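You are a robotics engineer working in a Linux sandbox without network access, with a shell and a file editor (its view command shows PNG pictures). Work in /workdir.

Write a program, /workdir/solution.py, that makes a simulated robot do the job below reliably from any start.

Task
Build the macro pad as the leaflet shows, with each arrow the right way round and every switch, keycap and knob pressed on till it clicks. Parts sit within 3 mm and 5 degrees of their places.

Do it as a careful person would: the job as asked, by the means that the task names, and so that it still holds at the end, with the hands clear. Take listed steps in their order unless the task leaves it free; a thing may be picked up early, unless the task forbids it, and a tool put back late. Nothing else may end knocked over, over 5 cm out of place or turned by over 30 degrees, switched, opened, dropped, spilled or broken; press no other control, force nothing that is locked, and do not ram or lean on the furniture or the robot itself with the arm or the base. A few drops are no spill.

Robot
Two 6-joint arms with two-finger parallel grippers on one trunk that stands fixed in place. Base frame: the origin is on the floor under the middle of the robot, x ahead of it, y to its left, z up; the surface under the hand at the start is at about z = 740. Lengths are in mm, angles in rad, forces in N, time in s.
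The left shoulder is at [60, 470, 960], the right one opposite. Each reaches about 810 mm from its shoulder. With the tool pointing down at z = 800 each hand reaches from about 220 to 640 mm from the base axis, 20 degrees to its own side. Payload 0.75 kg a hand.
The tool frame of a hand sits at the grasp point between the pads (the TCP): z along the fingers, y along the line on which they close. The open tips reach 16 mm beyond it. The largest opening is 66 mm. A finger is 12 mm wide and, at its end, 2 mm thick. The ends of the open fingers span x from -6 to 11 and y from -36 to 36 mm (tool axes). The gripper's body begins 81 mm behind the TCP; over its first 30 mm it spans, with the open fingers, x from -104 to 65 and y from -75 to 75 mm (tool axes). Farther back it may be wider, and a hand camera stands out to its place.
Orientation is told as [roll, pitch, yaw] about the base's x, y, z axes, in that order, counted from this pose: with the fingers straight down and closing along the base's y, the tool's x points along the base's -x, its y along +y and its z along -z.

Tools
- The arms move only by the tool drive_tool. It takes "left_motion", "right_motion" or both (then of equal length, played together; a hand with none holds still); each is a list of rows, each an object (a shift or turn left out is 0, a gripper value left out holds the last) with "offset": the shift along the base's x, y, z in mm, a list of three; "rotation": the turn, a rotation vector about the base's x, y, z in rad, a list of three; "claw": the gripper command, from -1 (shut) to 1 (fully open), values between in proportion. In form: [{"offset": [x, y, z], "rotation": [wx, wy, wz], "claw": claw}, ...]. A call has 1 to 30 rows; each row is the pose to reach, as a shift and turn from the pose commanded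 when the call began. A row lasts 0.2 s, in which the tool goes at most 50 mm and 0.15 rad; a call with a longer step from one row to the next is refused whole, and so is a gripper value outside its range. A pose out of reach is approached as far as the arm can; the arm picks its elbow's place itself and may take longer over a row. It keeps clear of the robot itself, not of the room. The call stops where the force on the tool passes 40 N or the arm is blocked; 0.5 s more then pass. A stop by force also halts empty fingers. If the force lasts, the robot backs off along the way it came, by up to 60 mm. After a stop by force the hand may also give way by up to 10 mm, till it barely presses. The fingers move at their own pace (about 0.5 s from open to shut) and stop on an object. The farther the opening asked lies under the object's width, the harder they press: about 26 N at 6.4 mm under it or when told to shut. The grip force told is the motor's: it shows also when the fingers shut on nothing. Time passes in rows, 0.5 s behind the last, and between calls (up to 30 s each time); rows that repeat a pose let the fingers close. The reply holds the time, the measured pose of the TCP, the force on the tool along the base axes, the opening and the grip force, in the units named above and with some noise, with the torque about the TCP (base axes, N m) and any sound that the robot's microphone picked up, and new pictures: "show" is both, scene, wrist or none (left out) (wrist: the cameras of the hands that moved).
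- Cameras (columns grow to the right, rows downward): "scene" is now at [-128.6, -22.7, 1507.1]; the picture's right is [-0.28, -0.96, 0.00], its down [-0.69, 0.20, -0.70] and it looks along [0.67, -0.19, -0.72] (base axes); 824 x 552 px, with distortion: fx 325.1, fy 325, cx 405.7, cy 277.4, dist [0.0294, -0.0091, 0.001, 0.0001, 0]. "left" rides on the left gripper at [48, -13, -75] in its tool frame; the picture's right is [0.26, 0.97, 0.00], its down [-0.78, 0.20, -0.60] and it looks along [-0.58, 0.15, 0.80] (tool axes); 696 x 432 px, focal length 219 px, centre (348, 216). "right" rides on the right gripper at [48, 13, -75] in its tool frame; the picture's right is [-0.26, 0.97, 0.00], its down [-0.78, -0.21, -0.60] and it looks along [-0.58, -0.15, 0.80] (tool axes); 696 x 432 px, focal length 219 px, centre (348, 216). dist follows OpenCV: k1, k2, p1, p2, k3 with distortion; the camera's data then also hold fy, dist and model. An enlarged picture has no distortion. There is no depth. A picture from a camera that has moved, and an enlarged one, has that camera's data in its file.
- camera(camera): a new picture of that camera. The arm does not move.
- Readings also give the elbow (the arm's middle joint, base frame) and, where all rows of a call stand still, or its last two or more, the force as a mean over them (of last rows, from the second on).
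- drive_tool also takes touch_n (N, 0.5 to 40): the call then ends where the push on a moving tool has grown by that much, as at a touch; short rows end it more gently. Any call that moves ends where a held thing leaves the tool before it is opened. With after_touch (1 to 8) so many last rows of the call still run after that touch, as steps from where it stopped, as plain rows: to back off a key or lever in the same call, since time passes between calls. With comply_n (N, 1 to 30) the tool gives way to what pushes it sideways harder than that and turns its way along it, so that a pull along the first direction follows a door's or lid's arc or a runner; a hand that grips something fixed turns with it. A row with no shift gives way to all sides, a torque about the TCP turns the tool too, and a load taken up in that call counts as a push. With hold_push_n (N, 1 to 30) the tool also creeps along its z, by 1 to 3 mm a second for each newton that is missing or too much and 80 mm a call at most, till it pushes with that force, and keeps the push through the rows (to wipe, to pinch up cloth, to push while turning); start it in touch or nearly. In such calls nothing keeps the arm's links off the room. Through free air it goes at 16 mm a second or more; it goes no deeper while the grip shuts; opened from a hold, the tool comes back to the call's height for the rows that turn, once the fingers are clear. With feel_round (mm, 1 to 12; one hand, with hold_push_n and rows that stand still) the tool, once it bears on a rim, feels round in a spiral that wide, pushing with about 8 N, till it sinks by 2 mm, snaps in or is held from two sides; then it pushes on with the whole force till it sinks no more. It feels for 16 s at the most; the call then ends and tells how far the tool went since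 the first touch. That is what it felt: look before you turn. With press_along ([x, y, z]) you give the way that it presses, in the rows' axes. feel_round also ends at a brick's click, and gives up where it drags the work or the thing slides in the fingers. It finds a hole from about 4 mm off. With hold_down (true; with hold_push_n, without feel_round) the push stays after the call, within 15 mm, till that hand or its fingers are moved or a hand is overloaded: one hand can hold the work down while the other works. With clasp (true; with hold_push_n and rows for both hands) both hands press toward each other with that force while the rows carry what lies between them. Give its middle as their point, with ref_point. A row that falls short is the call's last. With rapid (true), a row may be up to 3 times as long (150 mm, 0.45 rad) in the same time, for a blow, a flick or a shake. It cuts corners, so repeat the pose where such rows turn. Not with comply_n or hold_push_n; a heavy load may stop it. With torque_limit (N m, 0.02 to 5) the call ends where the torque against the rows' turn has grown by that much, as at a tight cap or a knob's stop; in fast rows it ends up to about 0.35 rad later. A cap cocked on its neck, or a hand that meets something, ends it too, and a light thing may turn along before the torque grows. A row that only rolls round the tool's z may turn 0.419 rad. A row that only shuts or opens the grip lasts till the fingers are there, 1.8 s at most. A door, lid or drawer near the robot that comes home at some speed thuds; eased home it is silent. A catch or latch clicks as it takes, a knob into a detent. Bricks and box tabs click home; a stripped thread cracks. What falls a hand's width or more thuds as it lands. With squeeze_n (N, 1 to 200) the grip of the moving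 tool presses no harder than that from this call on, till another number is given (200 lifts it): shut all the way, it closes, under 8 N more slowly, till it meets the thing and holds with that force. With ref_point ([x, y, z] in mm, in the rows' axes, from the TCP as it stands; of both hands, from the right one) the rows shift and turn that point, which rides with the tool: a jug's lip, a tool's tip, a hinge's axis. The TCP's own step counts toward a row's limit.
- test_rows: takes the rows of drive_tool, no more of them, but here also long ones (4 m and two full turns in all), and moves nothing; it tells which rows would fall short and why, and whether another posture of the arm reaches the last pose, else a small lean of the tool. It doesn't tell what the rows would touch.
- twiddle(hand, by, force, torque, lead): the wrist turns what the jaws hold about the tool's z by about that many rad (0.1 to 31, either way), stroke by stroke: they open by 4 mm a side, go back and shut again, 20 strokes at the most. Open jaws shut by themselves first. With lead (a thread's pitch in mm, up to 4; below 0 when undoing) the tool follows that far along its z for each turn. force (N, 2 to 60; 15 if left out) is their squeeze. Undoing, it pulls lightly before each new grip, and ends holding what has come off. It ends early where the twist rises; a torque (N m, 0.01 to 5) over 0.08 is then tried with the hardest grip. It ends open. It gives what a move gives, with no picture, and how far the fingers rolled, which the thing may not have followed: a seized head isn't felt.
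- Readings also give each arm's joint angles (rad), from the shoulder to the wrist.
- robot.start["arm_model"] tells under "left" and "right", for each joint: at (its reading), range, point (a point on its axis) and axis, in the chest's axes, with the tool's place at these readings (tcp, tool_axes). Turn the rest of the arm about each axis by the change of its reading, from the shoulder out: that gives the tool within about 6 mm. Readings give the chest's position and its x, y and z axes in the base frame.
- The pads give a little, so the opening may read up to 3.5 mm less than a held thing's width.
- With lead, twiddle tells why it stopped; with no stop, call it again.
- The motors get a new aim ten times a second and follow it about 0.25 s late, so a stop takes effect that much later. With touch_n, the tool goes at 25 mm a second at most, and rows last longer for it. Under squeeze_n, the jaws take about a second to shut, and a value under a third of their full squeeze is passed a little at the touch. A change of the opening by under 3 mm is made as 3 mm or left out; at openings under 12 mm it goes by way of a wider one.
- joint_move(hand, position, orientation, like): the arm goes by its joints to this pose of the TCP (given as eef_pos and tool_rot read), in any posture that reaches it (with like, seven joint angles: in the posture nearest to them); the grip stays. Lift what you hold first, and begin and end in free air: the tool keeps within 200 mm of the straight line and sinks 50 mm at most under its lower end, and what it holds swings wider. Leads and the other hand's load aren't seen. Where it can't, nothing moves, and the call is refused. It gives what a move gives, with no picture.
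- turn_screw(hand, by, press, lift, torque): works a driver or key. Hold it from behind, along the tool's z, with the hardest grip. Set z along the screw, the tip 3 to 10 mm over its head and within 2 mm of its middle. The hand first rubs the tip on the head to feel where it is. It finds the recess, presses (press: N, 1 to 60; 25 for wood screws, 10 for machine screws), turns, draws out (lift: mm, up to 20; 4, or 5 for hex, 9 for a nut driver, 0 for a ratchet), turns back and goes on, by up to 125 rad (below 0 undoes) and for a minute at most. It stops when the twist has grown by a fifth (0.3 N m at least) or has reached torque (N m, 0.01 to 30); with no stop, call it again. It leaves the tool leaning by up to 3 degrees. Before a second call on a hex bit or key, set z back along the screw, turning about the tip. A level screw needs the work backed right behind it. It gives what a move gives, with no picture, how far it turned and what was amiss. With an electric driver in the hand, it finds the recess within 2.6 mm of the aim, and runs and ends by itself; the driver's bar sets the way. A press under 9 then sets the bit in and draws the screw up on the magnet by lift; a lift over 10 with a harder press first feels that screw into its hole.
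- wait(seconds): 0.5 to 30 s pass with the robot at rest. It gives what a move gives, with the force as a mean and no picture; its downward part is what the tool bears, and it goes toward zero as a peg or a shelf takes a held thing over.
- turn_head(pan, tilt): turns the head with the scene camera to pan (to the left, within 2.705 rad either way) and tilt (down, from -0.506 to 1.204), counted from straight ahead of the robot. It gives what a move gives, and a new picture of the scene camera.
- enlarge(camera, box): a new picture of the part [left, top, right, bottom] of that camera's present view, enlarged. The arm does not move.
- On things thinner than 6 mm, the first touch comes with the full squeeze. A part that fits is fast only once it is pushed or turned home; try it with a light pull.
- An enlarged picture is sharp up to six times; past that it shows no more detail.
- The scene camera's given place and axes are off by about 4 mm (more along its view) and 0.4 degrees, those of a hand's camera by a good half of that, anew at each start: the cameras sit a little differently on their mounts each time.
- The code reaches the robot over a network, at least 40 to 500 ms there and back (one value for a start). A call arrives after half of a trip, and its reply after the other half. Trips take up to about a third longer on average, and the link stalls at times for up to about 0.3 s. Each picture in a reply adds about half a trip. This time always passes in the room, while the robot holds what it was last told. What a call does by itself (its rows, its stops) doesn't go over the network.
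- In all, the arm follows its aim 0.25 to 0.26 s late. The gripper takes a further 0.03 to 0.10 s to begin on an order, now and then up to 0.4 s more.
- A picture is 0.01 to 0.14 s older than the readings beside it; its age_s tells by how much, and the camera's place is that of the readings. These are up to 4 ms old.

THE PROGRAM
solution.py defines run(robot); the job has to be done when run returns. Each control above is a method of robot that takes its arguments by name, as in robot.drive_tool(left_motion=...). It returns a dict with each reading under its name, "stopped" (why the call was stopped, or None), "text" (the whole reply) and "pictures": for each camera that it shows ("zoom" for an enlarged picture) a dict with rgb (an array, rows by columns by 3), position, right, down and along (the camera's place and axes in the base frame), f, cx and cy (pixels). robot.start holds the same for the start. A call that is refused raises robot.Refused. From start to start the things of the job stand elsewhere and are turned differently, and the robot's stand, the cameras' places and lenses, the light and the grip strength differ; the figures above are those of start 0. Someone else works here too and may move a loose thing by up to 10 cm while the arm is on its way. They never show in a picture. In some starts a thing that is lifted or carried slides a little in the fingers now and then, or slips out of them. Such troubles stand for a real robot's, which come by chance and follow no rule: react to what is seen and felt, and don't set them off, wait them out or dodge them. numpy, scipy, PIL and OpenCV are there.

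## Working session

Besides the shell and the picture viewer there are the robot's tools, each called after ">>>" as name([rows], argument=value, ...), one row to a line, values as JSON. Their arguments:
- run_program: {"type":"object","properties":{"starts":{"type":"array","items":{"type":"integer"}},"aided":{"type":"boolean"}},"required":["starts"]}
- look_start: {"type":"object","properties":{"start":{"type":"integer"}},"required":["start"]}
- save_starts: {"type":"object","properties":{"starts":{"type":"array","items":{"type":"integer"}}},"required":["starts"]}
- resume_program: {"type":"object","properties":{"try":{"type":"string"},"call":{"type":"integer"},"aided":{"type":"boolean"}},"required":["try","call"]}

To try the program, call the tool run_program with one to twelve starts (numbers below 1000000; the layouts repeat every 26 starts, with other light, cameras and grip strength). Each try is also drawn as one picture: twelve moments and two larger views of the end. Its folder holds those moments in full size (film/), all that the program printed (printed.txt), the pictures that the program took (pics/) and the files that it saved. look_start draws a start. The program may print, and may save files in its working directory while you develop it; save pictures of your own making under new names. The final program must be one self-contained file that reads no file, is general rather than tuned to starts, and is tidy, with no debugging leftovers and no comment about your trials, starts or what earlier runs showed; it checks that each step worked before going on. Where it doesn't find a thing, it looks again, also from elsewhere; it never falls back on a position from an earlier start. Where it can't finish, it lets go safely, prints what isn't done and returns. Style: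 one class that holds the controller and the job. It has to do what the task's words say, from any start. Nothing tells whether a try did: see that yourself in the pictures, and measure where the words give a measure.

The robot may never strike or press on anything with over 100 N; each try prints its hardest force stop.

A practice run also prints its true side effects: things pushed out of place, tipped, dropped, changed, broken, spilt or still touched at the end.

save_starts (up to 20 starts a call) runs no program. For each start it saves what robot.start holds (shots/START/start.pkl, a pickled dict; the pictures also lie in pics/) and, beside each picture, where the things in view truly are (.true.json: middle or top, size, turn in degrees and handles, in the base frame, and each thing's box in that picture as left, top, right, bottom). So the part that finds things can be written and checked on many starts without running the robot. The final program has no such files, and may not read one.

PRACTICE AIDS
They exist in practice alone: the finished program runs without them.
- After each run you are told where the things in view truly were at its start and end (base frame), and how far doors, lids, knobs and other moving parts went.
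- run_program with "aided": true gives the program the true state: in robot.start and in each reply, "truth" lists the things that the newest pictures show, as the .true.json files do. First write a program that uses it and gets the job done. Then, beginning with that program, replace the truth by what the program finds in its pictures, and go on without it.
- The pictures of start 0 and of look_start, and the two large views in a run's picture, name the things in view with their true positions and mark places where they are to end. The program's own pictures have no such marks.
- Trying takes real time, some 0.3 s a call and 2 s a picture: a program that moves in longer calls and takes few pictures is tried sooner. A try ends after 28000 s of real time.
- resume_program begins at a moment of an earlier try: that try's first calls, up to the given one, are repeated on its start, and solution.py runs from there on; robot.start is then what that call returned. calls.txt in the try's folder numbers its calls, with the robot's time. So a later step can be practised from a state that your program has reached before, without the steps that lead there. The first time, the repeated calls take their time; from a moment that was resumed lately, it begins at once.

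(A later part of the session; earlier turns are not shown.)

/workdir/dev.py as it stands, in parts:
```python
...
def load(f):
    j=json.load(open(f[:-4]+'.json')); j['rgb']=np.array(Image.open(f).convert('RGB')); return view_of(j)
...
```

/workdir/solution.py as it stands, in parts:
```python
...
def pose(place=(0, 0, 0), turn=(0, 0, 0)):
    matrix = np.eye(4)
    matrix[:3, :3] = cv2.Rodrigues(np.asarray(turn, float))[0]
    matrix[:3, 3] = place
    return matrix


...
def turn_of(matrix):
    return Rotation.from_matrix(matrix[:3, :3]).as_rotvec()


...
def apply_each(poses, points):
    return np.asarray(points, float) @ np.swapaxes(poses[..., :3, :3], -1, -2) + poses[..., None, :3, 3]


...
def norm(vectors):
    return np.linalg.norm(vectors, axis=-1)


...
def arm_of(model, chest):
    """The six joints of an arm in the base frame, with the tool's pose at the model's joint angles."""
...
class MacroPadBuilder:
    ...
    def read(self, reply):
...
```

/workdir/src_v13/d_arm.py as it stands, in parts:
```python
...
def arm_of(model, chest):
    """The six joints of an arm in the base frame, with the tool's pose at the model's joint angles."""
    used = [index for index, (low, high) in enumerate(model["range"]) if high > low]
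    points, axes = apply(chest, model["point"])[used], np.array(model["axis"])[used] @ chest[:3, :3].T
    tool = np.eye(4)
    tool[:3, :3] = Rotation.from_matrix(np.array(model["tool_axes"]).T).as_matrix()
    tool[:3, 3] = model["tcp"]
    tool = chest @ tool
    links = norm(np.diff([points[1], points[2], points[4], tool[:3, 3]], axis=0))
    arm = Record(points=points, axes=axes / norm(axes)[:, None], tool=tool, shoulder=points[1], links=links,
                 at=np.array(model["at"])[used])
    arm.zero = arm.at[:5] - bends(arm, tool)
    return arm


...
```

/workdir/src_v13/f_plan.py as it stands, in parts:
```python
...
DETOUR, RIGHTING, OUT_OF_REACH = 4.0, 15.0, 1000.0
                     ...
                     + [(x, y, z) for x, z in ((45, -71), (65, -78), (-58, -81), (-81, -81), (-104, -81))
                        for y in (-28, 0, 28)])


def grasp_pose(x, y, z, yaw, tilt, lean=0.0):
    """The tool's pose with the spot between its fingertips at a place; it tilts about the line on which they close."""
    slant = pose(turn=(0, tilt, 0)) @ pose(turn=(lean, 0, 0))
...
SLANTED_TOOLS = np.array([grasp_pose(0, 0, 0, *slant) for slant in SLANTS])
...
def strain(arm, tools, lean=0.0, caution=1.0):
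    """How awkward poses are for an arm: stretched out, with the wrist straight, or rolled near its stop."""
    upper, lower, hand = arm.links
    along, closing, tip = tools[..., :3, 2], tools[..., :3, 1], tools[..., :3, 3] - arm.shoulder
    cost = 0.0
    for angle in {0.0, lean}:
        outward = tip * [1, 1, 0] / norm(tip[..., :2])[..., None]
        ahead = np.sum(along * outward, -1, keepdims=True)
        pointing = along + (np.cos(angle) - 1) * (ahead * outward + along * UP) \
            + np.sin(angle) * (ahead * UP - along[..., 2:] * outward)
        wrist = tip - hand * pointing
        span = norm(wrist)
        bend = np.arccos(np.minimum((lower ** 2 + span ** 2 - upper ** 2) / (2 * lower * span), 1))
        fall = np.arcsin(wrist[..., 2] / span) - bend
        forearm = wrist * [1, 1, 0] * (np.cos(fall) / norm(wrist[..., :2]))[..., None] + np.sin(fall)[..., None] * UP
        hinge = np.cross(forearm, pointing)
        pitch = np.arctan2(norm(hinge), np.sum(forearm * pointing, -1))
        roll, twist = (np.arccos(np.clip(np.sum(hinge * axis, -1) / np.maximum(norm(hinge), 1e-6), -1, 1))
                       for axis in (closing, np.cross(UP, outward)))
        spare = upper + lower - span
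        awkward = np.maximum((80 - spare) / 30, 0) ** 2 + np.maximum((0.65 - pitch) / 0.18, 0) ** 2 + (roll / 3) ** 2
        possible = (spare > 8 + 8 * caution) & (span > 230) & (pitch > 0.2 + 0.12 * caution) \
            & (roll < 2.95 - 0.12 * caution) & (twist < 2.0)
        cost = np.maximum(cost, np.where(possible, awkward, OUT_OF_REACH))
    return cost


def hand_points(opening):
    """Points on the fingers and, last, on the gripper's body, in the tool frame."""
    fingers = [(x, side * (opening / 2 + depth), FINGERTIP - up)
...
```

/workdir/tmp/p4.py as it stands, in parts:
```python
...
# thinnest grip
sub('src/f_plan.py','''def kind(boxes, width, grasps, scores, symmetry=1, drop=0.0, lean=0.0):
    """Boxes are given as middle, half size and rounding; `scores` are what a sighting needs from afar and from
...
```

```bash
cd /workdir && cat src/o_job.py
```

```text
    # ------------------------------------------------------------ handling

    def take(self, thing, way):
        """Grips a thing in the planned way; gives False if a close look shows that the plan needs making anew."""
        hand, planned = way.hand, thing.frame @ way.grasp
        opening = self.opening_for(thing, planned, way.width)
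        self.failed_grasps.append(planned)
        self.fly(hand, raised(planned, 28), opening)
        self.sight(hand, thing)
        self.failed_grasps.pop()
        goal = thing.frame @ way.grasp
        change = gap(planned, goal)
        if self.check_laid(hand, thing) or norm(change[:3]) > 9 or norm(change[3:]) > 0.15:
            return False
        self.failed_grasps.append(goal)
        if not self.settle(hand, raised(goal, 14), (2.2, 2.2, 2.5), 3, 8):
            raise Mishap(f"something is in the way to the {thing.name}")
        self.settle(hand, goal, (1.2, 2.0, 1.1), 4, 14)
        self.grip(hand, 0)
        if not thing.least < hand.opening < way.width + 1.2:
            self.grip(hand, opening if hand.opening > 4 else 0)
            raise Mishap(f"the fingers have missed the {thing.name}")
        self.failed_grasps.pop()
        off = gap(np.eye(4), inverse(goal) @ self.tool(hand))
        hand.hold = hand.first_hold = inverse(way.grasp @ pose(off[:3] * [1, 0, 1], off[3:] * [0, 1, 0]))
        hand.load, hand.setbacks, thing.frame, thing.presses, self.snapped = thing, 0, None, 0, False
        return True

    def let_go(self, hand):
        """Eases off, opens a little and draws back upward; gives the pose that the part was left in."""
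        thing, tool = hand.load, self.tool(hand)
        if self.holds(hand):
            self.drive(hand, [hand.angles] * 2)
        hand.load = None
        self.grip(hand, min(hand.opening + (5 if thing.lean else 9), 66))
        self.travel(hand, raised(tool, 3), raised(tool, 28))
        return tool @ hand.hold

    def put_down(self, hand, spot=None):
        """Leaves what a hand holds on a spot of the bench, or else wherever that is easy."""
        tool = (self.free_spot(hand) if spot is None else spot) @ inverse(hand.hold)
        self.fly(hand, raised(tool, 16))
        if spot is not None and self.see_load(hand):
            tool = spot @ inverse(hand.hold)
        self.travel(hand, *[raised(tool, height) for height in (12, 8, 5, 2, 0, -1.2)])
        self.leave_on_bench(hand)

    def leave_on_bench(self, hand):
        thing = hand.load
        left = self.let_go(hand)
        self.believe_on_bench(thing, middle_of(thing, left), yaw_of(left), 2, 0.04)

    def shift(self, thing, way):
        """Moves a part to a free spot of the bench."""
        if way.cost >= OUT_OF_REACH:
            self.station = None
            raise Mishap(f"the {thing.name} is out of reach")
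        if self.take(thing, way):
            if way.rough:
                self.upset.add(thing.name)
            self.put_down(way.hand, way.stop)

    def move_pad(self, way):
        """Clears the way and slides the pad to its station, leaning on it as hard as the bench holds it back."""
        passage = [Record(frame=frames[0], boxes=self.pad.boxes[:2]) for frames in self.passage(way.stop[None])]
        loose, near = self.in_the_way(way.stop[None])
        for thing in itertools.compress(loose, near[0]):
            onward = self.seat_costs(thing, (way.stop @ thing.seat)[None])[0]
            self.shift(thing, self.best_way(thing, onward, passage))
        if self.in_the_way(way.stop[None])[1].any() or not self.take(self.pad, way):
            return
        hand, shift = way.hand, gap(passage[0].frame, way.stop)
        pull = SLIDING_FORCE * shift[:3] / norm(shift * [1, 1, 0, 0, 0, 40])
        stops = [self.bearing(hand, step.frame @ inverse(hand.hold), pull) for step in passage[1:]]
        self.drive(hand, stops + stops[-1:] * 2, pace=12)
        self.leave_on_bench(hand)
        self.loosen(self.pad, [5, 5, 0, 0, 0, 0.1])
        self.sight(hand, self.pad)
        self.station = self.pad.frame

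    def seat_for(self, hand):
        """The pose on its seat that suits a held part best, in the pad's frame, and what it costs."""
        thing = hand.load
        seats = thing.seat @ np.array([flat(x, y, 0, yaw) for x, y, yaw in all_round(thing.symmetry)])
        tools = self.pad.frame @ seats @ inverse(hand.hold)
        cost = 1.5 * strain(hand.arm, tools, thing.lean, 0.5) + self.neighbour_costs(thing, tools)
        return seats[cost.argmin()], cost.min()

    def blind_share(self, hand, tool):
        """How much of the pad's rim a hand's camera could not see from a pose, past the fingers and their load."""
        view = Record(frame=tool @ hand.mount, f=hand.lens.f, middle=hand.lens.middle, rgb=hand.lens.rgb)
        corners = apply(self.pad.frame, rectangle(132, 64, CASE_RIM))
        rim = np.linspace(corners, np.roll(corners, 1, 0), 8, endpoint=False).reshape(-1, 3)
        screens = placed(finger_solids(hand.opening, 0.8), tool) + placed(hand.load.shape.solids, tool @ hand.hold)
        return np.mean(hidden(rim, view.frame[:3, 3], screens) | ~inside(view, project(view, rim)))

    def hover(self, hand, height, aside=0.0):
        """Holds a part over its seat, or about so far beside it, and measures both; gives the seat's pose."""
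        offsets = [(0, 0), (0, 1), (0, -1)] + list(itertools.product((-0.8, 0.8), (-0.8, 0, 0.8)))
        for _ in range(3):
            seat, cost = self.seat_for(hand)
            if cost >= OUT_OF_REACH:
                raise Mishap(f"the seat of the {hand.load.name} is out of reach")
            posts = np.array([seat @ flat(x * aside, y * aside, height) @ inverse(hand.hold) for x, y in offsets])
            blind = np.array([self.blind_share(hand, tool) for tool in self.pad.frame @ posts])
            post = posts[np.argmin(strain(hand.arm, self.pad.frame @ posts, 0, 0.5) + 15 * blind ** 2 + norm(offsets))]
            goal, hold = self.pad.frame @ post, hand.hold
            self.fly(hand, goal)
            if not self.see_load(hand):
                raise Mishap(f"the {hand.load.name} sits badly in the fingers")
            self.sight(hand, self.pad)
            change = gap(goal @ hand.hold, self.pad.frame @ post @ hold)
            if norm(change[:3]) < 9 and norm(change[3:]) < 0.1:
                break
        return self.pad.frame @ seat

    def height_over(self, hand, seat):
        return (self.tool(hand) @ hand.hold - seat)[2, 3]

    def lay_in(self, hand):
        """Lowers the board into the case; the plate, which has less play, is led into a corner of the case first."""
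        def tipped(short, height, share):
            share *= thing is self.plate
            turn = share * np.array([-0.115 * side, -0.052, 0])
            return seat @ pose((share * short, -share * side * short, height), turn) @ inverse(hand.hold)

        thing, seat = hand.load, self.hover(hand, 42, 62)
        side, rim = np.sign(apply(inverse(seat), hand.arm.shoulder)[1]), CASE_RIM - thing.seat[2, 3]
        self.fly(hand, tipped(1.6, 24, 1))
        self.see_load(hand)
        self.settle(hand, tipped(1.6, rim + 1.6, 1), (0.9, 0.9, 1.3), 3, 8)
        way = [tipped(short, rim + 0.3, 1) for short in (1.6, 0.9, 0.2, -0.5, -1.2, -1.2, -1.2)]
        way += [tipped(-1.2, share * (rim + 1.8) - 1.5, share) for share in np.r_[np.linspace(0.9, 0, 10), 0, 0]]
        push = CORNER_FORCE * (thing is self.plate) * seat[:3, :2] @ (-1, side)
        self.drive(hand, [self.bearing(hand, tool, min(step / 5, 1) * push) for step, tool in enumerate(way)])
        self.believe(thing, self.let_go(hand), [1, 1, 2, 0.04, 0.03, 0.02])
        self.sight(hand, thing)
        self.check_laid(hand, thing)

    def check_laid(self, hand, thing):
        """Counts the board or the plate in if a close look shows all its corners at their places."""
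        def offset():
            return np.abs(apply(inverse(self.pad.frame @ thing.seat) @ thing.frame, corners) - corners).max()

        corners = rectangle(124, 56, 0)
        if thing is self.remaining()[0] and not thing.lean and self.pad.frame is not None and offset() < 9:
            self.sight(hand, self.pad)
            if offset() < 2.8:
                self.count_in(thing)
        return thing.seated

    def count_in(self, thing):
        """From now on the part is a piece of the pad."""
        thing.seated, thing.standing, thing.frame, self.snapped = True, False, None, False
        self.pad.shape = combined([(self.pad.shape, np.eye(4)), (thing.shape, thing.seat)])
        self.pad.boxes = np.r_[self.pad.boxes, thing.boxes + np.r_[thing.seat[:3, 3], 0, 0, 0, 0]]
        if thing is self.plate:
            self.pad.grasps, self.pad.width, self.pad.least = thing.seat @ thing.grasps, thing.width, thing.least

    def feel_in(self, hand, seat):
        """Tips the part, sets it on the rim of its seat, slides it till its low side catches, and rights it."""
        thing, inward = hand.load, unit((hand.arm.shoulder - seat[:3, 3]) * [1, 1, 0])
        low = inward if thing.kind == "knob" else unit(seat[:3, :2] @ np.where(inward @ seat[:3, :2] < 0, -1, 1))
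        sense = 1 if thing.kind == "switch" else -1
        weight, push = -5 * UP, sense * (2.2 * low + 1.2 * inward)

        def tipped(short, height, share=1.0):
            step = np.r_[(thing.drop + height) * UP - short * sense * low, share * thing.lean * np.cross(UP, low)]
            return moved(seat, step) @ inverse(hand.hold)

        self.settle(hand, tipped(2.3, 3.5), (0.9, 0.9, 1.5), 3, 10)
        self.drive(hand, [self.bearing(hand, tipped(2.3, height), share * weight)
                          for height, share in ((2, 0), (0.5, 0), (0, 0.3), (0, 0.7), (0, 1), (0, 1), (0, 1))])
        self.drive(hand, [self.bearing(hand, tipped(2.3 * max(1 - 1.6 * share, 0), 0), weight + share * push)
                          for share in np.r_[np.linspace(0.08, 1, 13), 1, 1]])
        self.drive(hand, [self.bearing(hand, tipped(0, -share, 1 - share), weight + min(2 - 1.6 * share, 1) * push)
                          for share in np.r_[np.linspace(0.15, 1, 7), 1, 1]])

    def follow_down(self, hand, seat):
        """Follows a part straight down as long as it sinks freely; gives how high it then stands."""
        upright = moved(seat, (self.tool(hand) @ hand.hold - seat)[:3, 3] * [1, 1, 0]) @ inverse(hand.hold)
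        last = np.inf
        while 2.5 < (height := self.height_over(hand, seat)) < last - 1:
            depths, last = np.linspace(height, max(height - 4, 0.5), 3), height
            stops = [self.bearing(hand, raised(upright, depth), -2 * UP) for depth in depths]
            self.drive(hand, stops + stops[-1:] * 2)
        return height

    def press(self, hand, forces):
        """Pushes straight down, harder and harder, till something snaps."""
        start = self.tool(hand)
        for force in forces:
            if not self.snapped:
                self.drive(hand, [self.bearing(hand, raised(start, (self.tool(hand) - start)[2, 3]), -force * UP)] * 4)

    def stands_on_seat(self, thing, frame):
        """Whether a switch or a knob has sunk onto its seat, where it would jam if it were pulled off again."""
        if thing.kind not in ("switch", "knob") or self.pad.frame is None:
            return False
        offset = inverse(self.pad.frame @ thing.seat) @ frame
        return norm(offset[:2, 3]) < 6 and offset[2, 3] < 0.55 * thing.drop and tilt_of(offset) < 0.35

    def press_home(self, thing):
        """Pushes with the shut fingertips on a part that stands on its seat."""
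        seat, top = self.pad.frame @ thing.seat, thing.shape.corners[:, 2].max()
        way = self.way_of(thing, self.reach_costs(thing.grasps, seat[None])[0] + (TILTS / 0.2) ** 2, 0)
        hand, tip = way.hand, apply(way.grasp, (3.5 - np.clip(40 * way.grasp[2, 0], -4.9, 4.9), 0, FINGERTIP))
        touch = thing.seat @ moved(way.grasp, (top + 1) * UP - tip)
        self.fly(hand, raised(self.pad.frame @ touch, 20), 0)
        self.sight(hand, self.pad)
        goal = self.pad.frame @ touch
        self.settle(hand, raised(goal, 6), (1.5, 1.5, 2.5), 3, 12)
        self.drive(hand, [self.bearing(hand, raised(goal, height), -force * UP)
                          for height, force in ((4, 0), (2, 0), (0, 0), (-1, 1), (-3, 2), (-3, 2), (-3, 2))])
        self.press(hand, (9, 16, 22, 27))
        thing.presses += 1
        thing.standing = thing.presses < 3 and (self.tool(hand) - goal)[2, 3] > -5
        if self.snapped:
            self.count_in(thing)
        self.drive(hand, [hand.angles] * 2)
        self.travel(hand, raised(self.tool(hand), 25))
        if not thing.seated:
            raise Mishap(f"the {thing.name} does not snap")

    def leave_on_seat(self, hand):
        """Lets go of a part that has snapped on or stands on its seat, and tells if it did."""
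        thing = hand.load
        if self.snapped and not thing.seated:
            self.count_in(thing)
        thing.standing = not thing.seated and self.stands_on_seat(thing, self.tool(hand) @ hand.hold)
        if thing.seated or thing.standing:
            self.let_go(hand)
        return hand.load is None

    def snap_on(self, hand):
        thing = hand.load
        for _ in range(3):
            seat = self.hover(hand, thing.drop + 20)
            self.feel_in(hand, seat)
            if self.follow_down(hand, seat) < 7:
                self.press(hand, (7, 14) if thing.kind == "knob" else (7, 14, 20))
            if self.leave_on_seat(hand):
                return
            self.drive(hand, [hand.angles] * 2)
            self.travel(hand, raised(self.tool(hand), thing.drop + 4))
        hand.setbacks += 1
        raise Mishap(f"the {thing.name} does not find its seat")

    # ------------------------------------------------------------ the job

    def prepare(self):
        """Finds the things, and has each hand look at the large ones to learn how its readings are off."""
        for hand in self.hands:
            self.reset_aim(hand)
        self.survey()
        large = sorted((thing for thing in self.lying() if not thing.lean), key=lambda thing: thing is not self.plate)
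        for hand in self.hands[::-1]:
            seen = []
            for thing, (reach, height, turn, tilt, margin) in zip(large, GAUGING_VIEWS):
                outward = (thing.frame[:3, 3] - hand.arm.shoulder) * [1, 1, 0]
                place = hand.arm.shoulder + outward * min(1, reach / norm(outward))
                post = flat(*place[:2], TABLE + height, np.arctan2(outward[1], outward[0]) + turn)
                self.fly(hand, post @ pose(turn=(0, tilt, 0)) @ DOWNWARD, 66)
                if thing is large[0]:
                    self.find_fingers(hand)
                if self.locate(self.look(hand, apply(thing.frame, thing.shape.corners), margin), thing):
                    seen.append(thing)
        self.survey(seen)
        self.fixtures = self.clutter > 0
        self.met = {thing.name for thing in self.things if thing.lean} - {thing.name for thing in self.missing()}

    def build_in(self, hand):
        if hand.load.lean:
            self.snap_on(hand)
        else:
            self.lay_in(hand)
            self.station = None
            self.survey()

    def find(self, parts):
        """Gives those of some parts whose places are known, after a search for the pad and for any that is missing."""
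        for everywhere in (False, True):
            for thing in {thing.name: thing for thing in [self.pad] + parts if thing in self.missing()}.values():
                if self.overview is not None:
                    self.search_for(thing, everywhere)
            found = [thing for thing in parts if thing not in self.missing()]
            self.overview = None
            if self.pad.frame is not None and len(found) >= (len(parts) if self.fallen and not everywhere else 1):
                self.fallen = False
                return found
            if not everywhere:
                self.survey()
        for thing in self.things:
            thing.misses = thing.misses[-2:]
        raise Mishap(f"the {(self.pad if found else parts[0]).name} is not to be seen")

    def advance(self, thing):
        """Does the next thing that brings a part nearer to its seat."""
        for twin in self.remaining():
            if twin.name == thing.name and not thing.standing and self.stands_on_seat(twin, thing.frame):
                thing.seat, twin.seat = twin.seat, thing.seat
        if thing.standing or thing.presses < 3 and self.stands_on_seat(thing, thing.frame):
            thing.standing, thing.frame = True, None
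            return self.press_home(thing)
        if thing.lean and thing.name in self.upset and not thing.checked:
            if not self.inspect(thing, middle_of(thing, thing.frame)):
                raise Mishap(f"the {thing.name} is not where it was")
            return
        way = self.best_way(thing, self.onward_costs(thing))
        direct = way.stop is None and not way.rough and way.cost < OUT_OF_REACH
        unsettled = self.station is None or norm(gap(self.station, self.pad.frame) * [1, 1, 0, 0, 0, 120]) > 15
        if unsettled and not self.astray(thing) and (thing.lean or not direct or way.cost > 1.5 * DETOUR):
            slide = self.best_station()
            if slide.cost < self.station_costs(self.pad.frame[None])[0]:
                return self.move_pad(slide)
            self.station = self.pad.frame
        if not direct:
            self.shift(thing, way)
        elif self.take(thing, way):
            self.build_in(way.hand)

    def draw_back(self, hand):
        if hand.load is self.pad:
            self.let_go(hand)
        if hand.load is not None and hand.load.lean:
            self.leave_on_seat(hand)
        if hand.load is not None and not self.holds(hand):
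            self.upset.add(hand.load.name)
            hand.load, self.fallen = None, True
        if not hand.parked:
            self.travel(hand, self.tool(hand), raised(self.tool(hand), 30))
            self.reset_aim(hand)

    def recover(self, parts):
        """Draws the hands back, takes a fresh look, and goes on with what a hand still holds."""
        for hand in self.hands:
            self.draw_back(hand)
        self.survey()
        for hand in self.hands:
            if hand.load is not None:
                hand.setbacks += 1
                due = hand.load in parts and self.pad.frame is not None
                if due and hand.setbacks == 1 and self.seat_for(hand)[1] < 15:
                    self.build_in(hand)
                else:
                    self.put_down(hand)

    def build(self):
        """Works through the leaflet's steps, and gives up after too much effort without progress."""
        efforts, ready, shaken, thing = Counter(), False, False, self.pad
        while self.remaining() and efforts[len(self.remaining())] < 60:
            step = next(step for step in self.steps if self.remaining()[0] in step)
            parts = [part for part in step if not part.seated]
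            efforts[len(self.remaining())] += 1
            try:
                if shaken:
                    self.recover(parts)
                    shaken = False
                elif not ready:
                    self.prepare()
                    ready = True
                else:
                    thing = self.next_part(self.find(parts))
                    self.advance(thing)
            except (Mishap, self.robot.Refused, ValueError, cv2.error) as mishap:
                print(f"Trouble: {mishap}")
                efforts[len(self.remaining())] += 3
                self.upset.add(thing.name)
                shaken = True

    def finish(self):
        """Puts down what the hands still hold, takes them away, and tells what is not done."""
        for hand in self.hands:
            with contextlib.suppress(Mishap, self.robot.Refused):
                if hand.load is not None:
                    self.draw_back(hand)
                if hand.load is not None:
                    self.put_down(hand)
            with contextlib.suppress(Mishap, self.robot.Refused):
                self.park(hand)
        left = ", ".join(thing.name for thing in self.remaining())
        print(f"Not built in: {left}" if left else "The macro pad is built.")

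    def run(self):
        try:
            self.build()
        finally:
            self.finish()
```

```bash
cd /workdir && cat runs/049_start1056/printed.txt | head -30; ls runs/049_start1056 | head; grep -n -i "short\|reach\|body\|limit" runs/049_start1056/calls.txt | cut -c1-260 | head -20; head -5 runs/049_start1056/calls.txt | cut -c1-300
```

```text
Trouble: the switch is not where it was
Trouble: the arm has fallen short
Trouble: the arm has fallen short
Trouble: stopped in row 7 (left hand): the held thing left the tool; the commanded pose is now the measured one
The macro pad is built.
calls.txt
film
film.png
pics
printed.txt
solution.py
1 1.0 s joint_move
2 2.1 s joint_move
3 5.9 s drive_tool
4 9.2 s drive_tool
5 10.7 s turn_head
```

```bash
cd /workdir && sed -n 228,338p src/m_core.py; cat tmp/reach3.py
```

```text
        return found.score >= thing.near_score - 0.05 * min(doubts, 2)

    def match_widely(self, view, thing, doubt, found):
        """The best fit of a large thing if its pose and the arm's errors are less well known than was thought."""
        results = [self.match_in(view, thing.shape, moved(thing.frame, np.r_[depth * view.frame[:3, 2], 0, 0, 0]),
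                                 doubt + WIDER_DOUBT) for depth in (-4, 4)]
        results.append(fit([view], thing.shape, found.frame, 2 * (doubt + WIDER_DOUBT), (18, 9, 5, 3), thing.frame))
        return max(results, key=lambda result: result.score)

    def locate(self, view, thing):
        """Looks for a thing where it is believed to be, and learns from what the view shows of it."""
        screened, doubt = self.screened(view, thing, thing.frame[:3, 3]), self.sight_doubt(view, thing)
        found = self.match_in(screened, thing.shape, thing.frame, doubt)
        if thing.kind == "cap" and thing.symmetry == 1:
            thing.frame = thing.frame @ self.arrow_turn(screened, thing, found.frame)
            found = self.match_in(screened, thing.shape, thing.frame, doubt)
        if not thing.lean and found.score < 0.58:
            wider = self.match_widely(screened, thing, doubt, found)
            if wider.score > max(found.score, thing.near_score) + 0.05:
                found = wider
                self.loosen(view.eye, ARM_DOUBT / 3)
        if not self.confirms(found, thing):
            return False
        self.learn(view, thing, found)
        self.forget_misses(thing, thing.frame[:3, 3])
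        return True

    @staticmethod
    def arrow_turn(view, cap, frame):
        """The quarter turn that lays the model's arrow on the arrow that is seen."""
        return max((flat(0, 0, 0, quarter * np.pi / 2) for quarter in range(4)),
                   key=lambda turn: fit([view], cap.shape, frame @ turn, [0.3, 0.3, 0.3, 0.01, 0.01, 0.02], (4,)).score)

    def sight(self, hand, thing):
        """Looks closely at a thing that may have shifted a little."""
        self.loosen(thing, [2.2, 2.2, 0, 0, 0, 0.02 if not thing.lean else 0.06])
        margin = 2.5 * np.sqrt(np.trace(self.sight_doubt(self.view_from(hand), thing)[:3, :3]))
        view = self.look(hand, apply(thing.frame, thing.shape.corners), margin)
        if hand.load is not None:
            view.screens += placed(hand.load.shape.solids, view.tool @ hand.hold)
        if not self.locate(view, thing):
            thing.misses.append(thing.frame[:2, 3])
            raise Mishap(f"the {thing.name} is not where it was")

    def see_load(self, hand):
        """Measures how a part sits in the fingers: as it was taken, unless it has slid. Tells if it could."""
        thing = hand.load
        view = self.look(hand, apply(self.tool(hand) @ hand.hold, thing.shape.corners), 8)
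        start = view.tool @ hand.first_hold
        spread = lever(start[:3, 3] - apply(view.tool, (3, 0, 13))) @ np.kron(np.eye(2), view.tool[:3, :3])
        firm, slid = (self.match_in(view, thing.shape, start, spread @ np.diag(doubt ** 2) @ spread.T)
                      for doubt in (HOLD_DOUBT, SLIDE_DOUBT))
        found = slid if slid.score > firm.score + 0.06 else firm
        if found.score < 0.75 * thing.near_score:
            return False
        hand.hold = inverse(view.tool) @ found.frame
        if found is slid:
            hand.first_hold = hand.hold
        return True

    def look_down(self, place, distance, margin, ways=(-UP,)):
        """An enlarged picture of a place along one of some ways, by the better hand, or None if neither safely can."""
        options = []
        for hand, farther in itertools.product(self.hands, (0, 45)):
            tools = SLANTED_TOOLS[SLANTS[:, 2] == 0]
            cameras = tools @ hand.mount
            tools = shifted(tools, place - apply_each(cameras, [(distance + farther) * UP])[:, 0])
            crowd = crowding(tools, 66, self.lying(), np.where(self.clutter > 90, 300, self.clutter))
            cost = strain(hand.arm, tools) + crowd + OUT_OF_REACH * (crowd > 9) + farther / 15 \
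                - 12 * np.max(ways @ cameras[:, :3, 2].T, 0)
            options.append(Record(cost=cost.min(), hand=hand, tool=tools[cost.argmin()]))
        best = min(options, key=lambda option: option.cost)
        if best.cost > OUT_OF_REACH / 2:
            return None
        self.fly(best.hand, best.tool, 66)
        return self.look(best.hand, np.array([place]), margin)

    def small_parts(self):
        """The small parts whose poses are known, built in or not, with these poses."""
        return [(thing, self.pad.frame @ thing.seat if thing.seated else thing.frame) for thing in self.things
                if thing.lean and (thing.frame is not None or thing.seated and self.pad.frame is not None)]

    @staticmethod
    def beside(thing, place, distance):
        return thing.frame is not None and distance_to(apply(inverse(thing.frame), place), thing.boxes) < distance

    def spot(self, thing, place, ways):
        """A close view of a place, and the likeliest ways in which it shows a small part that is not yet known."""
        view = self.look_down(place, 165, 30, ways)
        if view is None:
            return [], []
        neighbours = [other for other in self.lying(thing) if self.beside(other, place, 25)]
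        for other in neighbours:
            self.loosen(other, [1, 1, 0, 0, 0, 0.01])
            self.locate(view, other)
        view.cues, view.known = {}, [point for other in neighbours for point in
                                     apply(other.frame, edge_points(view, other.shape, other.frame, 3.0).local)]
        levels = [TABLE, TABLE + PLATE_TOP] if self.pad in neighbours else [TABLE]
        view = self.screened(view, thing, place)
        taken = np.reshape([middle_of(*known) for known in self.small_parts()], (-1, 3))
        sightings = [found for found in fit_stray(view, thing, place, levels)
                     if np.all(norm(taken - middle_of(thing, found.frame)) > 10) and found.frame[2, 3] < TABLE + 60]
        return [view], sightings[:4]

    def inspect(self, thing, place):
        """Finds out how a small part lies at a place, if it is there; unless it stands upright, from two sides."""
        def support(found):
            found.fits = [self.match_in(view, thing.shape, found.frame, STRAY_DOUBT) for view in views]
            return sum(map(evidence, found.fits)) * (1.3 if found.resting else 1)

        thing.frame, tries = None, self.misses_at(thing, place)
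exec(open('/workdir/tmp/reach2.py').read().split("def score")[0].replace("print(","(").replace("for r in [r for r in R if 'at its end' in r[3]][:8]:","if 0:"))
def score(v):
    X,Z=v[:2];pts=np.array([[0,v[2],v[3]],[0,-v[2],v[3]],[v[4],0,v[5]],[0,0,v[6]]])
    return dist(apply_each(T,pts),X,Z).min(1)-v[7]
def loss(v): return np.logaddexp(0,sgn*score(v)/3)[ok].sum()
best=min((minimize(loss,np.array([180,820,24,-62,-70,-100,-110,50])+np.random.default_rng(i).normal(size=8)*10,method='Powell') for i in range(6)),key=lambda r:r.fun)
print(best.x.round(),best.fun,((score(best.x)<0)!=bad)[ok].sum())
s=score(np.round(best.x/5)*5)
for lo,hi in zip([-99,-15,-10,-5,0,5,10,15,20,30],[-15,-10,-5,0,5,10,15,20,30,999]): m=(s>=lo)&(s<hi)&ok;print(lo,hi,m.sum(),bad[m].sum())
```

```bash
cd /workdir && ls shots | head -30 | tr '\n' ' '; cat > tmp/lim.py <<'E'
import pickle,glob,sys
sys.path.insert(0,'/workdir')
from solution import *
s=pickle.load(open(sorted(glob.glob('shots/*/start.pkl'))[0],'rb'))
chest = pose(s["chest position"], turn_of(np.array(s["chest axes"]).T))
for n in ('left','right'):
    a=arm_of(s['arm_model'][n],chest)
    print(n,a.zero.round(3),a.links.round(1),np.round(s['arm_model'][n]['range'],3).tolist())
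E
python tmp/lim.py; cat tmp/reach2.py | head -30; cat xp.py | head -80
```

```text
0 1 10 11 12 13 14 15 16 17 18 19 2 20 21 22 23 24 25 3 4 5 6 7 8 9 left [0.000e+00 1.375e+00 1.960e-01 1.000e-03 1.000e-03] [305.8 300.  199.7] [[-3.054, 3.054], [-1.815, 1.222], [0.0, 0.0], [0.035, 3.107], [-3.054, 3.054], [-1.833, 2.199], [-3.054, 3.054]]
right [-1.000e-03  1.375e+00  1.960e-01  1.000e-03  0.000e+00] [305.8 300.  199.7] [[-3.054, 3.054], [-1.815, 1.222], [0.0, 0.0], [0.035, 3.107], [-3.054, 3.054], [-1.833, 2.199], [-3.054, 3.054]]
exec(open('/workdir/tmp/reach.py').read().split("def sc(")[0])
print(Counter(re.findall(r'joint \d at',r[3])[0] for r in R if 'at its end' in r[3]))
for r in [r for r in R if 'at its end' in r[3]][:8]: print(r[2].round(2),r[3][:90])
from scipy.optimize import minimize
sgn=np.where(bad,1,-1)
ok=np.array(['at its end' not in r[3] for r in R])
def dist(p,X,Z):
    a,b=p[...,0]-X,p[...,2]-Z
    return np.hypot(np.maximum(a,0),np.maximum(b,0))+np.minimum(np.maximum(a,b),0)
def score(v):
    X,Z=v[:2];pts=np.array([[v[2],v[3],v[4]],[v[2],-v[3],v[4]],[v[6],0,v[7]],[0,0,v[9]]]);rad=np.array([v[5],v[5],v[8],v[10]])
    return (dist(apply_each(T,pts),X,Z)-rad).min(1)
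def loss(v): return np.logaddexp(0,sgn*score(v)/3)[ok].sum()
best=min((minimize(loss,np.array([180,800,0,40,-100,30,70,-100,30,-186,40])+np.random.default_rng(i).normal(size=11)*15,method='Powell') for i in range(8)),key=lambda r:r.fun)
print(best.x.round(),best.fun,((score(best.x)<0)!=bad)[ok].sum())
for z in (-60,-80,-100,-120):
  for Z in (740,780,820,860,900,950):
    d=dist(apply_each(T,[(0,0,z)])[:,0],150,Z);th=np.sort(d[bad])[-2];print(z,Z,round(th),'excluded good',((d<th)&~bad).sum(),end=' | ')
  print()


import pickle, base64, time, json
np.set_printoptions(precision=2,suppress=True,linewidth=170)
def deg(g): return np.r_[g[:3],np.degrees(g[3:])].round(1)
import sys,types;_m=types.ModuleType("padmod");_m.Record=Record;Record.__module__="padmod";sys.modules["padmod"]=_m
LOG=[]
def log(*a): LOG.append(' '.join(str(x) for x in a));open('log.txt','a').write(LOG[-1]+'\n')
class Spy:
    def __init__(s,robot,n=0): s.r=robot;s.start=robot.start;s.Refused=robot.Refused;s.n=n;s.last=robot.start;s.t0=time.time();s.truth=None
    def __getattr__(s,name):
        def f(**kw):
            r=getattr(s.r,name)(**kw);s.n+=1
            if 'time_s' in r: s.last=r
            if r.get('truth'): s.truth=r['truth'];open('truth.jsonl','a').write(json.dumps([s.n,r['truth']])+'\n')
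            extra=[x for x in r['text'].split('\n') if x.strip() and not x.startswith(('left_','right_','time_s','chest','head pan','left joints','right joints','stops so far'))]
            if r.get('stopped') or (extra and name in('drive_tool','joint_move')): log('   !!',s.n,r.get('stopped'),' '.join(extra)[:260])
            return r
        return f
class XP(MacroPadBuilder):
    STOP=None
    def at(s): return f"[{s.robot.n} {s.robot.last['time_s']:.0f}s]"
    def checkpoint(s):
        r=s.robot;s.robot=None;s.calls=r.n;pickle.dump(s.__dict__,open(f'ck_{r.n:04d}.ck','wb'));s.robot=r
    def match_in(s,view,shape,frame,doubt):
        f=super().match_in(view,shape,frame,doubt)
        log('     fit',s.robot.n,len(shape.corners),round(f.score,2),f.count,deg(gap(frame,f.frame)),'sd',deg(np.sqrt(np.diag(doubt))))
        img=np.ascontiguousarray(view.rgb).copy();p=edge_points(view,shape,f.frame,6)
        for u in project(view,apply(f.frame,p.local)): cv2.circle(img,(int(u[0]*16),int(u[1]*16)),14,(0,255,255),-1,cv2.LINE_AA,4)
        s.k=s.k+1 if getattr(s,'kn',0)==s.robot.n else 0;s.kn=s.robot.n
        cv2.imwrite(f'fit_{s.robot.n:04d}_{s.k}.jpg',img[...,::-1],[1,75])
        open('fits.jsonl','a').write(json.dumps([s.robot.n,len(shape.corners),f.score,(inverse(view.frame)@f.frame).round(5).tolist(),view.frame.round(5).tolist()])+'\n')
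        return f
    def scene_view(s):
        v=super().scene_view();cv2.imwrite(f'scene_{s.robot.n:04d}.jpg',v.rgb[...,::-1],[1,94,cv2.IMWRITE_JPEG_SAMPLING_FACTOR,cv2.IMWRITE_JPEG_SAMPLING_FACTOR_444]);pickle.dump((v.frame,v.f,v.middle),open(f'scene_{s.robot.n:04d}.pkl','wb'));return v
    def adopt(s,view,things,sightings):
        log('   adopt',things[0].name,len(things),[(round(f.score,2),*f.frame[:2,3].round().tolist()) for f in sightings[:len(things)+1]]);super().adopt(view,things,sightings)
    def survey(s,*a):
        super().survey(*a);log(s.at(),'survey missing',[t.name for t in s.missing()])
    def find_fingers(s,h):
        r=super().find_fingers(h);log('   fingers',r,h.mount[:3,3]-h.told_mount[:3,3]);return r
    def prepare(s):
        super().prepare()
        for h in s.hands: log('   errors',np.degrees(s.errors[h.slot][:8]).round(1),s.errors[h.slot][8].round(1))
    def drive(s,h,stops,opening=None,**kw):
        try: super().drive(h,stops,opening,**kw)
        finally:
            ref=getattr(s,'ref',None)
            if getattr(s,'lay',None) is not None and s.pad.frame is not None: ref=s.pad.frame@s.lay.seat
            if ref is not None and h.load is not None: log('      rel',s.robot.n,deg(gap(np.eye(4),inverse(ref)@s.tool(h)@h.hold)),'F',h.force,'o',h.opening)
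            else: log('      drv',s.robot.n,deg(gap(s.true_tool(h,h.plan)[0],s.tool(h))),'F',h.force,'o',h.opening)
    def take(s,t,w):
        T=t.frame@w.grasp
        log(s.at(),'take',t.name,w.hand.name,'ROUGH' if w.rough else '','tool tilt',round(np.pi-tilt_of(T),2),'lean',round(T[2,1],2),'cost',round(w.cost,1),'at',t.frame[:3,3].round(),round(np.degrees(yaw_of(t.frame))),'tilt',round(np.degrees(tilt_of(t.frame))),'stop',None if w.stop is None else (w.stop[:2,3].round(),round(np.degrees(yaw_of(w.stop)))))
        return super().take(t,w)
    def true_of(s,t,p):
        c=[x for x in s.robot.truth or [] if {'switch':'key switch','cap':t.name+' keycap','knob':t.name+' knob'}.get(t.kind,t.kind) in x['name']]
        c=min(c,key=lambda x:norm(np.array(x['centre'][:2])-p[:2]),default=None)
        return c and (c['centre'],c.get('tilt'),c.get('yaw'))
    def spot(s,t,place,ways):
        V,F=super().spot(t,place,ways)
        log('     spot',s.robot.n,t.name,place.round(),[(round(f.score,2),f.count,round(np.degrees(tilt_of(f.frame))),'R' if f.resting else '',middle_of(t,f.frame).round().tolist()) for f in F[:3]])
        for v in V:
            pickle.dump(dict(jpg=cv2.imencode('.png',v.rgb)[1],frame=v.frame,f=v.f,middle=v.middle,screens=v.screens,known=v.known,name=t.name,kind=t.kind,place=place,true=s.true_of(t,place),found=[f.frame for f in F]),open(f'insp_{s.robot.n:04d}.pkl','wb'))
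        return V,F
    def inspect(s,t,place):
        r=super().inspect(t,place)
        log(s.at(),'inspect',t.name,place.round(),r,r and (middle_of(t,t.frame).round().tolist(),round(np.degrees(tilt_of(t.frame)))),'true',s.true_of(t,middle_of(t,t.frame) if r else place))
        return r
    def free_spot(s,h):
        f=super().free_spot(h);log(s.at(),'free spot',f[:3,3].round(),'tilt',round(np.degrees(tilt_of(f))));return f
    def see_load(s,h):
        first=h.first_hold;r=super().see_load(h);log('    load',deg(gap(first,h.hold)),'SLID' if h.first_hold is not first else '','' if r else 'BAD');return r
    def feel_in(s,h,seat,*a):
        T=seat@inverse(h.hold);log(s.at(),'feel',h.load.name,'span',round(norm(wrist_of(h.arm,T))),'q',s.angles_for(h,T),'tilt',round(np.pi-tilt_of(T),2),a);s.ref=seat
        s.tries=getattr(s,'tries',[])+[h.load.kind[0]]
        return super().feel_in(h,seat,*a)
    def let_go(s,h):
        s.ref=None;return super().let_go(h)
    def hover(s,h,*a):
```

```bash
cd /workdir && cat ed.py && cat > tmp/p12.py <<'E'
import sys; sys.path.insert(0,'/workdir')
def sub(path, old, new):
    s=open(path).read(); assert s.count(old)==1,(path,old,s.count(old)); open(path,'w').write(s.replace(old,new))
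sub('src/d_arm.py','''                 at=np.array(model["at"])[used])''','''                 at=np.array(model["at"])[used], stops=np.array(model["range"])[used, 1])''')
sub('src/f_plan.py','''                        for y in (-28, 0, 28)])
''','''                        for y in (-28, 0, 28)])
# The robot keeps these points of its hands so far from the front top edge (x, z) of its own stand.
GUARDED = np.array([(0, 28, -60), (0, -28, -60), (-66, 0, -131), (0, 0, -113)])
GUARD_DISTANCE, STAND_EDGE = 58.0, (167.0, 824.0)
''')
sub('src/f_plan.py','''    """How awkward poses are for an arm: stretched out, with the wrist straight, or rolled near its stop."""''',
'''    """How awkward poses are for an arm: stretched out, with the wrist straight, or near a stop or the robot's stand."""''')
sub('src/f_plan.py','''        fall = np.arcsin(wrist[..., 2] / span) - bend
''','''        fall = np.arcsin(wrist[..., 2] / span) - bend
        rise = np.arctan2(wrist[..., 2] - lower * np.sin(fall), norm(wrist[..., :2]) - lower * np.cos(fall))
''')
sub('src/f_plan.py','''        spare = upper + lower - span
        awkward = np.maximum((80 - spare) / 30, 0) ** 2 + np.maximum((0.65 - pitch) / 0.18, 0) ** 2 + (roll / 3) ** 2
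        possible = (spare > 8 + 8 * caution) & (span > 230) & (pitch > 0.2 + 0.12 * caution) \\
            & (roll < 2.95 - 0.12 * caution) & (twist < 2.0)
        cost = np.maximum(cost, np.where(possible, awkward, OUT_OF_REACH))
    return cost
''','''        spare = upper + lower - span
        play = np.minimum(arm.stops[1] - arm.zero[1] + rise, arm.stops[4] - arm.zero[4] - pitch)
        awkward = np.maximum((80 - spare) / 30, 0) ** 2 + np.maximum((0.65 - pitch) / 0.18, 0) ** 2 + (roll / 3) ** 2 \\
            + np.maximum((0.14 - play) / 0.04, 0) ** 2
        possible = (spare > 8 + 8 * caution) & (span > 230) & (pitch > 0.2 + 0.12 * caution) \\
            & (roll < 2.95 - 0.12 * caution) & (twist < 2.0) & (play > 0)
        cost = np.maximum(cost, np.where(possible, awkward, OUT_OF_REACH))
    clear = norm(np.maximum(apply_each(tools, GUARDED)[..., ::2] - STAND_EDGE, 0)).min(-1) - GUARD_DISTANCE
    return cost + np.where(clear > -15, np.maximum((22 - clear) / 7, 0) ** 2, OUT_OF_REACH)
''')
E
python tmp/p12.py && ./fin.sh && awk 'length>120' solution.py; grep -n "def apply_each" -A4 solution.py; cat > tmp/lim2.py <<'E'
import pickle,glob,sys,re,time
sys.path.insert(0,'/workdir')
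import solution as N, final_v13 as O
from solution import *
s=pickle.load(open(sorted(glob.glob('shots/*/start.pkl'))[0],'rb'))
chest = pose(s["chest position"], turn_of(np.array(s["chest axes"]).T))
arms={n:arm_of(s['arm_model'][n],chest) for n in('left','right')}
R=[r for f in glob.glob('runs/051_start*/reach.pkl') for r in pickle.load(open(f,'rb'))]
print(len(R),[type(x) for x in R[0]])
rows=[]
for r in R:
    a=arms[r[0]];T=np.array(r[1])
    rows.append((float(O.strain(a,T)),float(N.strain(a,T)),'short' in r[3] or 'meet' in r[3] or 'at its end' in r[3]))
rows=np.array(rows)
for k in (0,1):
    print([(hi,int(((rows[:,k]>=lo)&(rows[:,k]<hi)).sum()),int(rows[(rows[:,k]>=lo)&(rows[:,k]<hi),2].sum())) for lo,hi in zip([0,1,3,6,12,900],[1,3,6,12,900,9999])])
T=SLANTED_TOOLS.copy();T[:,:3,3]+=(400,100,760)
for M in (O,N):
    t=time.time();[M.strain(arms['left'],np.tile(T,(20,1,1))) for _ in range(3)];print(time.time()-t)
E
python tmp/lim2.py; head -12 tmp/reach.py
```

```text
def sub(path,a,b,n=1):
    s=open(path).read(); assert s.count(a)>=1,(path,a); open(path,'w').write(s.replace(a,b,n))
def between(path,a,b,new):
    s=open(path).read(); i=s.index(a); j=len(s) if b is None else s.index(b,i+1); open(path,'w').write(s[:i]+new+s[j:])
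2166 solution.py
94:def apply_each(poses, points):
95-    return np.asarray(points, float) @ np.swapaxes(poses[..., :3, :3], -1, -2) + poses[..., None, :3, 3]
96-
97-
98-def lever(offset):
1980 [<class 'str'>, <class 'numpy.ndarray'>, <class 'numpy.ndarray'>, <class 'str'>]
[(1, 1529, 239), (3, 328, 64), (6, 122, 27), (12, 0, 0), (900, 0, 0), (9999, 1, 0)]
[(1, 1192, 13), (3, 288, 6), (6, 124, 12), (12, 72, 22), (900, 95, 69), (9999, 209, 208)]
0.0549924373626709
0.09158778190612793
import sys,re;sys.path.insert(0,'/workdir/tmp')
from det2 import *
from collections import Counter
S=builder();R=[r for n in (7,8,9) for r in pickle.load(open(f'runs/051_start{n}/reach.pkl','rb'))]
print(Counter(re.sub(r'[0-9.]+','#',r[3])[:110] for r in R).most_common(8))
bad=np.array(['body' in r[3] for r in R]);print(bad.mean())

T=np.array([r[1] for r in R]);Q=np.array([r[2] for r in R]);sg=np.array([1 if r[0]=='left' else -1 for r in R])
def sc(x,y,nm,xr,yr,xs,ys):
    im=np.full((420,480,3),255,np.uint8);fx=lambda v:int((v-xr[0])/(xr[1]-xr[0])*480);fy=lambda v:int(420-(v-yr[0])/(yr[1]-yr[0])*420)
    for v in np.arange(xr[0],xr[1],xs): cv2.line(im,(fx(v),0),(fx(v),420),(200,200,200));cv2.putText(im,f'{v:g}',(fx(v),415),0,0.4,(0,0,0))
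    for v in np.arange(yr[0],yr[1],ys): cv2.line(im,(0,fy(v)),(480,fy(v)),(200,200,200));cv2.putText(im,f'{v:g}',(2,fy(v)),0,0.4,(0,0,0))
```

```bash
cd /workdir && cat mk.sh; cat e21.py; ./mk.sh e21.py 2>&1 | tail -2; tail -25 solution.py
```

```text
#!/bin/bash
# mk.sh [stop expression on s] [checkpoint file]
cd /workdir
cat src/[a-z]_*.py xp.py > solution.py
if [ -n "$1" ]; then echo "XP.STOP=lambda s:$1" >> solution.py; fi
if [ -n "$2" ]; then echo "BLOBS=['$(base64 -w0 $2)']" >> solution.py; fi
python3 -m py_compile solution.py
class XQ(XP):
    "lets what is held go at random moments"
    def drive(s,h,stops,opening=None,**kw):
        if not hasattr(s,'luck'): s.luck=np.random.default_rng(int(abs(s.hands[0].reading[0,3])*1000));s.left=4;s.busy=False
        t=h.load
        p=0 if t is None or s.busy or s.left==0 or opening is not None else 0.5 if t is s.pad and kw and s.left>=3 else 0.02
        if s.luck.random()>=p: return super().drive(h,stops,opening,**kw)
        s.left-=1;s.busy=True
        try:
            super().drive(h,stops[:int(s.luck.integers(1,len(stops)+1))],**kw)
            import traceback
            where='/'.join(f.name for f in traceback.extract_stack()[-5:-1] if f.name!='drive')
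            log(s.at(),'DROP',t.name,where,s.tool(h)[:3,3].round());s.tries=getattr(s,'tries',[])+[f'({t.kind} drop in {where.split("/")[-1]})']
            h.load=None;super().drive(h,[h.angles]*2,min(h.opening+6,66))
            super().drive(h,[s.angles_for(h,raised(s.tool(h),20))]*2);h.load=t;s.grip(h,0)
        finally: s.busy=False
        try: super().lay_in(h)
        finally: s.lay=None
    def recover(s,parts):
        log(s.at(),'RECOVER')
        try: return super().recover(parts)
        except Mishap as m: log(s.at(),'MISHAP',m);raise
    def best_station(s):
        t=time.process_time();w=super().best_station();log(s.at(),'station',round(w.cost,1),'stay',s.station_costs(s.pad.frame[None]).round(1),'pad',s.pad.frame[:2,3].round(),round(np.degrees(yaw_of(s.pad.frame))),'cpu',round(time.process_time()-t));return w
    def advance(s,parts):
        s.checkpoint()
        if s.STOP and s.STOP(): raise StopIteration
        try: return super().advance(parts)
        except Mishap as m: log(s.at(),'MISHAP',m);raise
        except (ValueError,cv2.error):
            import traceback;log(traceback.format_exc());raise
def run(robot):
    s=globals().get('XQ',XP)(Spy(robot))
    for blob in globals().get('BLOBS',[]):
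        if robot.start['time_s']>0: s.__dict__=pickle.loads(base64.b64decode(blob));s.robot=Spy(robot,s.calls);s.read(robot.start);s.prepare=lambda:None;s.checkpoint=lambda:None
    try: s.run()
    except StopIteration: pass
    except Exception:
        import traceback;print(traceback.format_exc()[-900:])
    print(''.join(getattr(s,'tries',[])),'real',round(time.time()-s.robot.t0))
XP.STOP=lambda s:e21.py
```

```bash
cd /workdir && ./mk.sh && cat e21.py >> solution.py && python -m py_compile solution.py && echo ok
```

```text
ok
```

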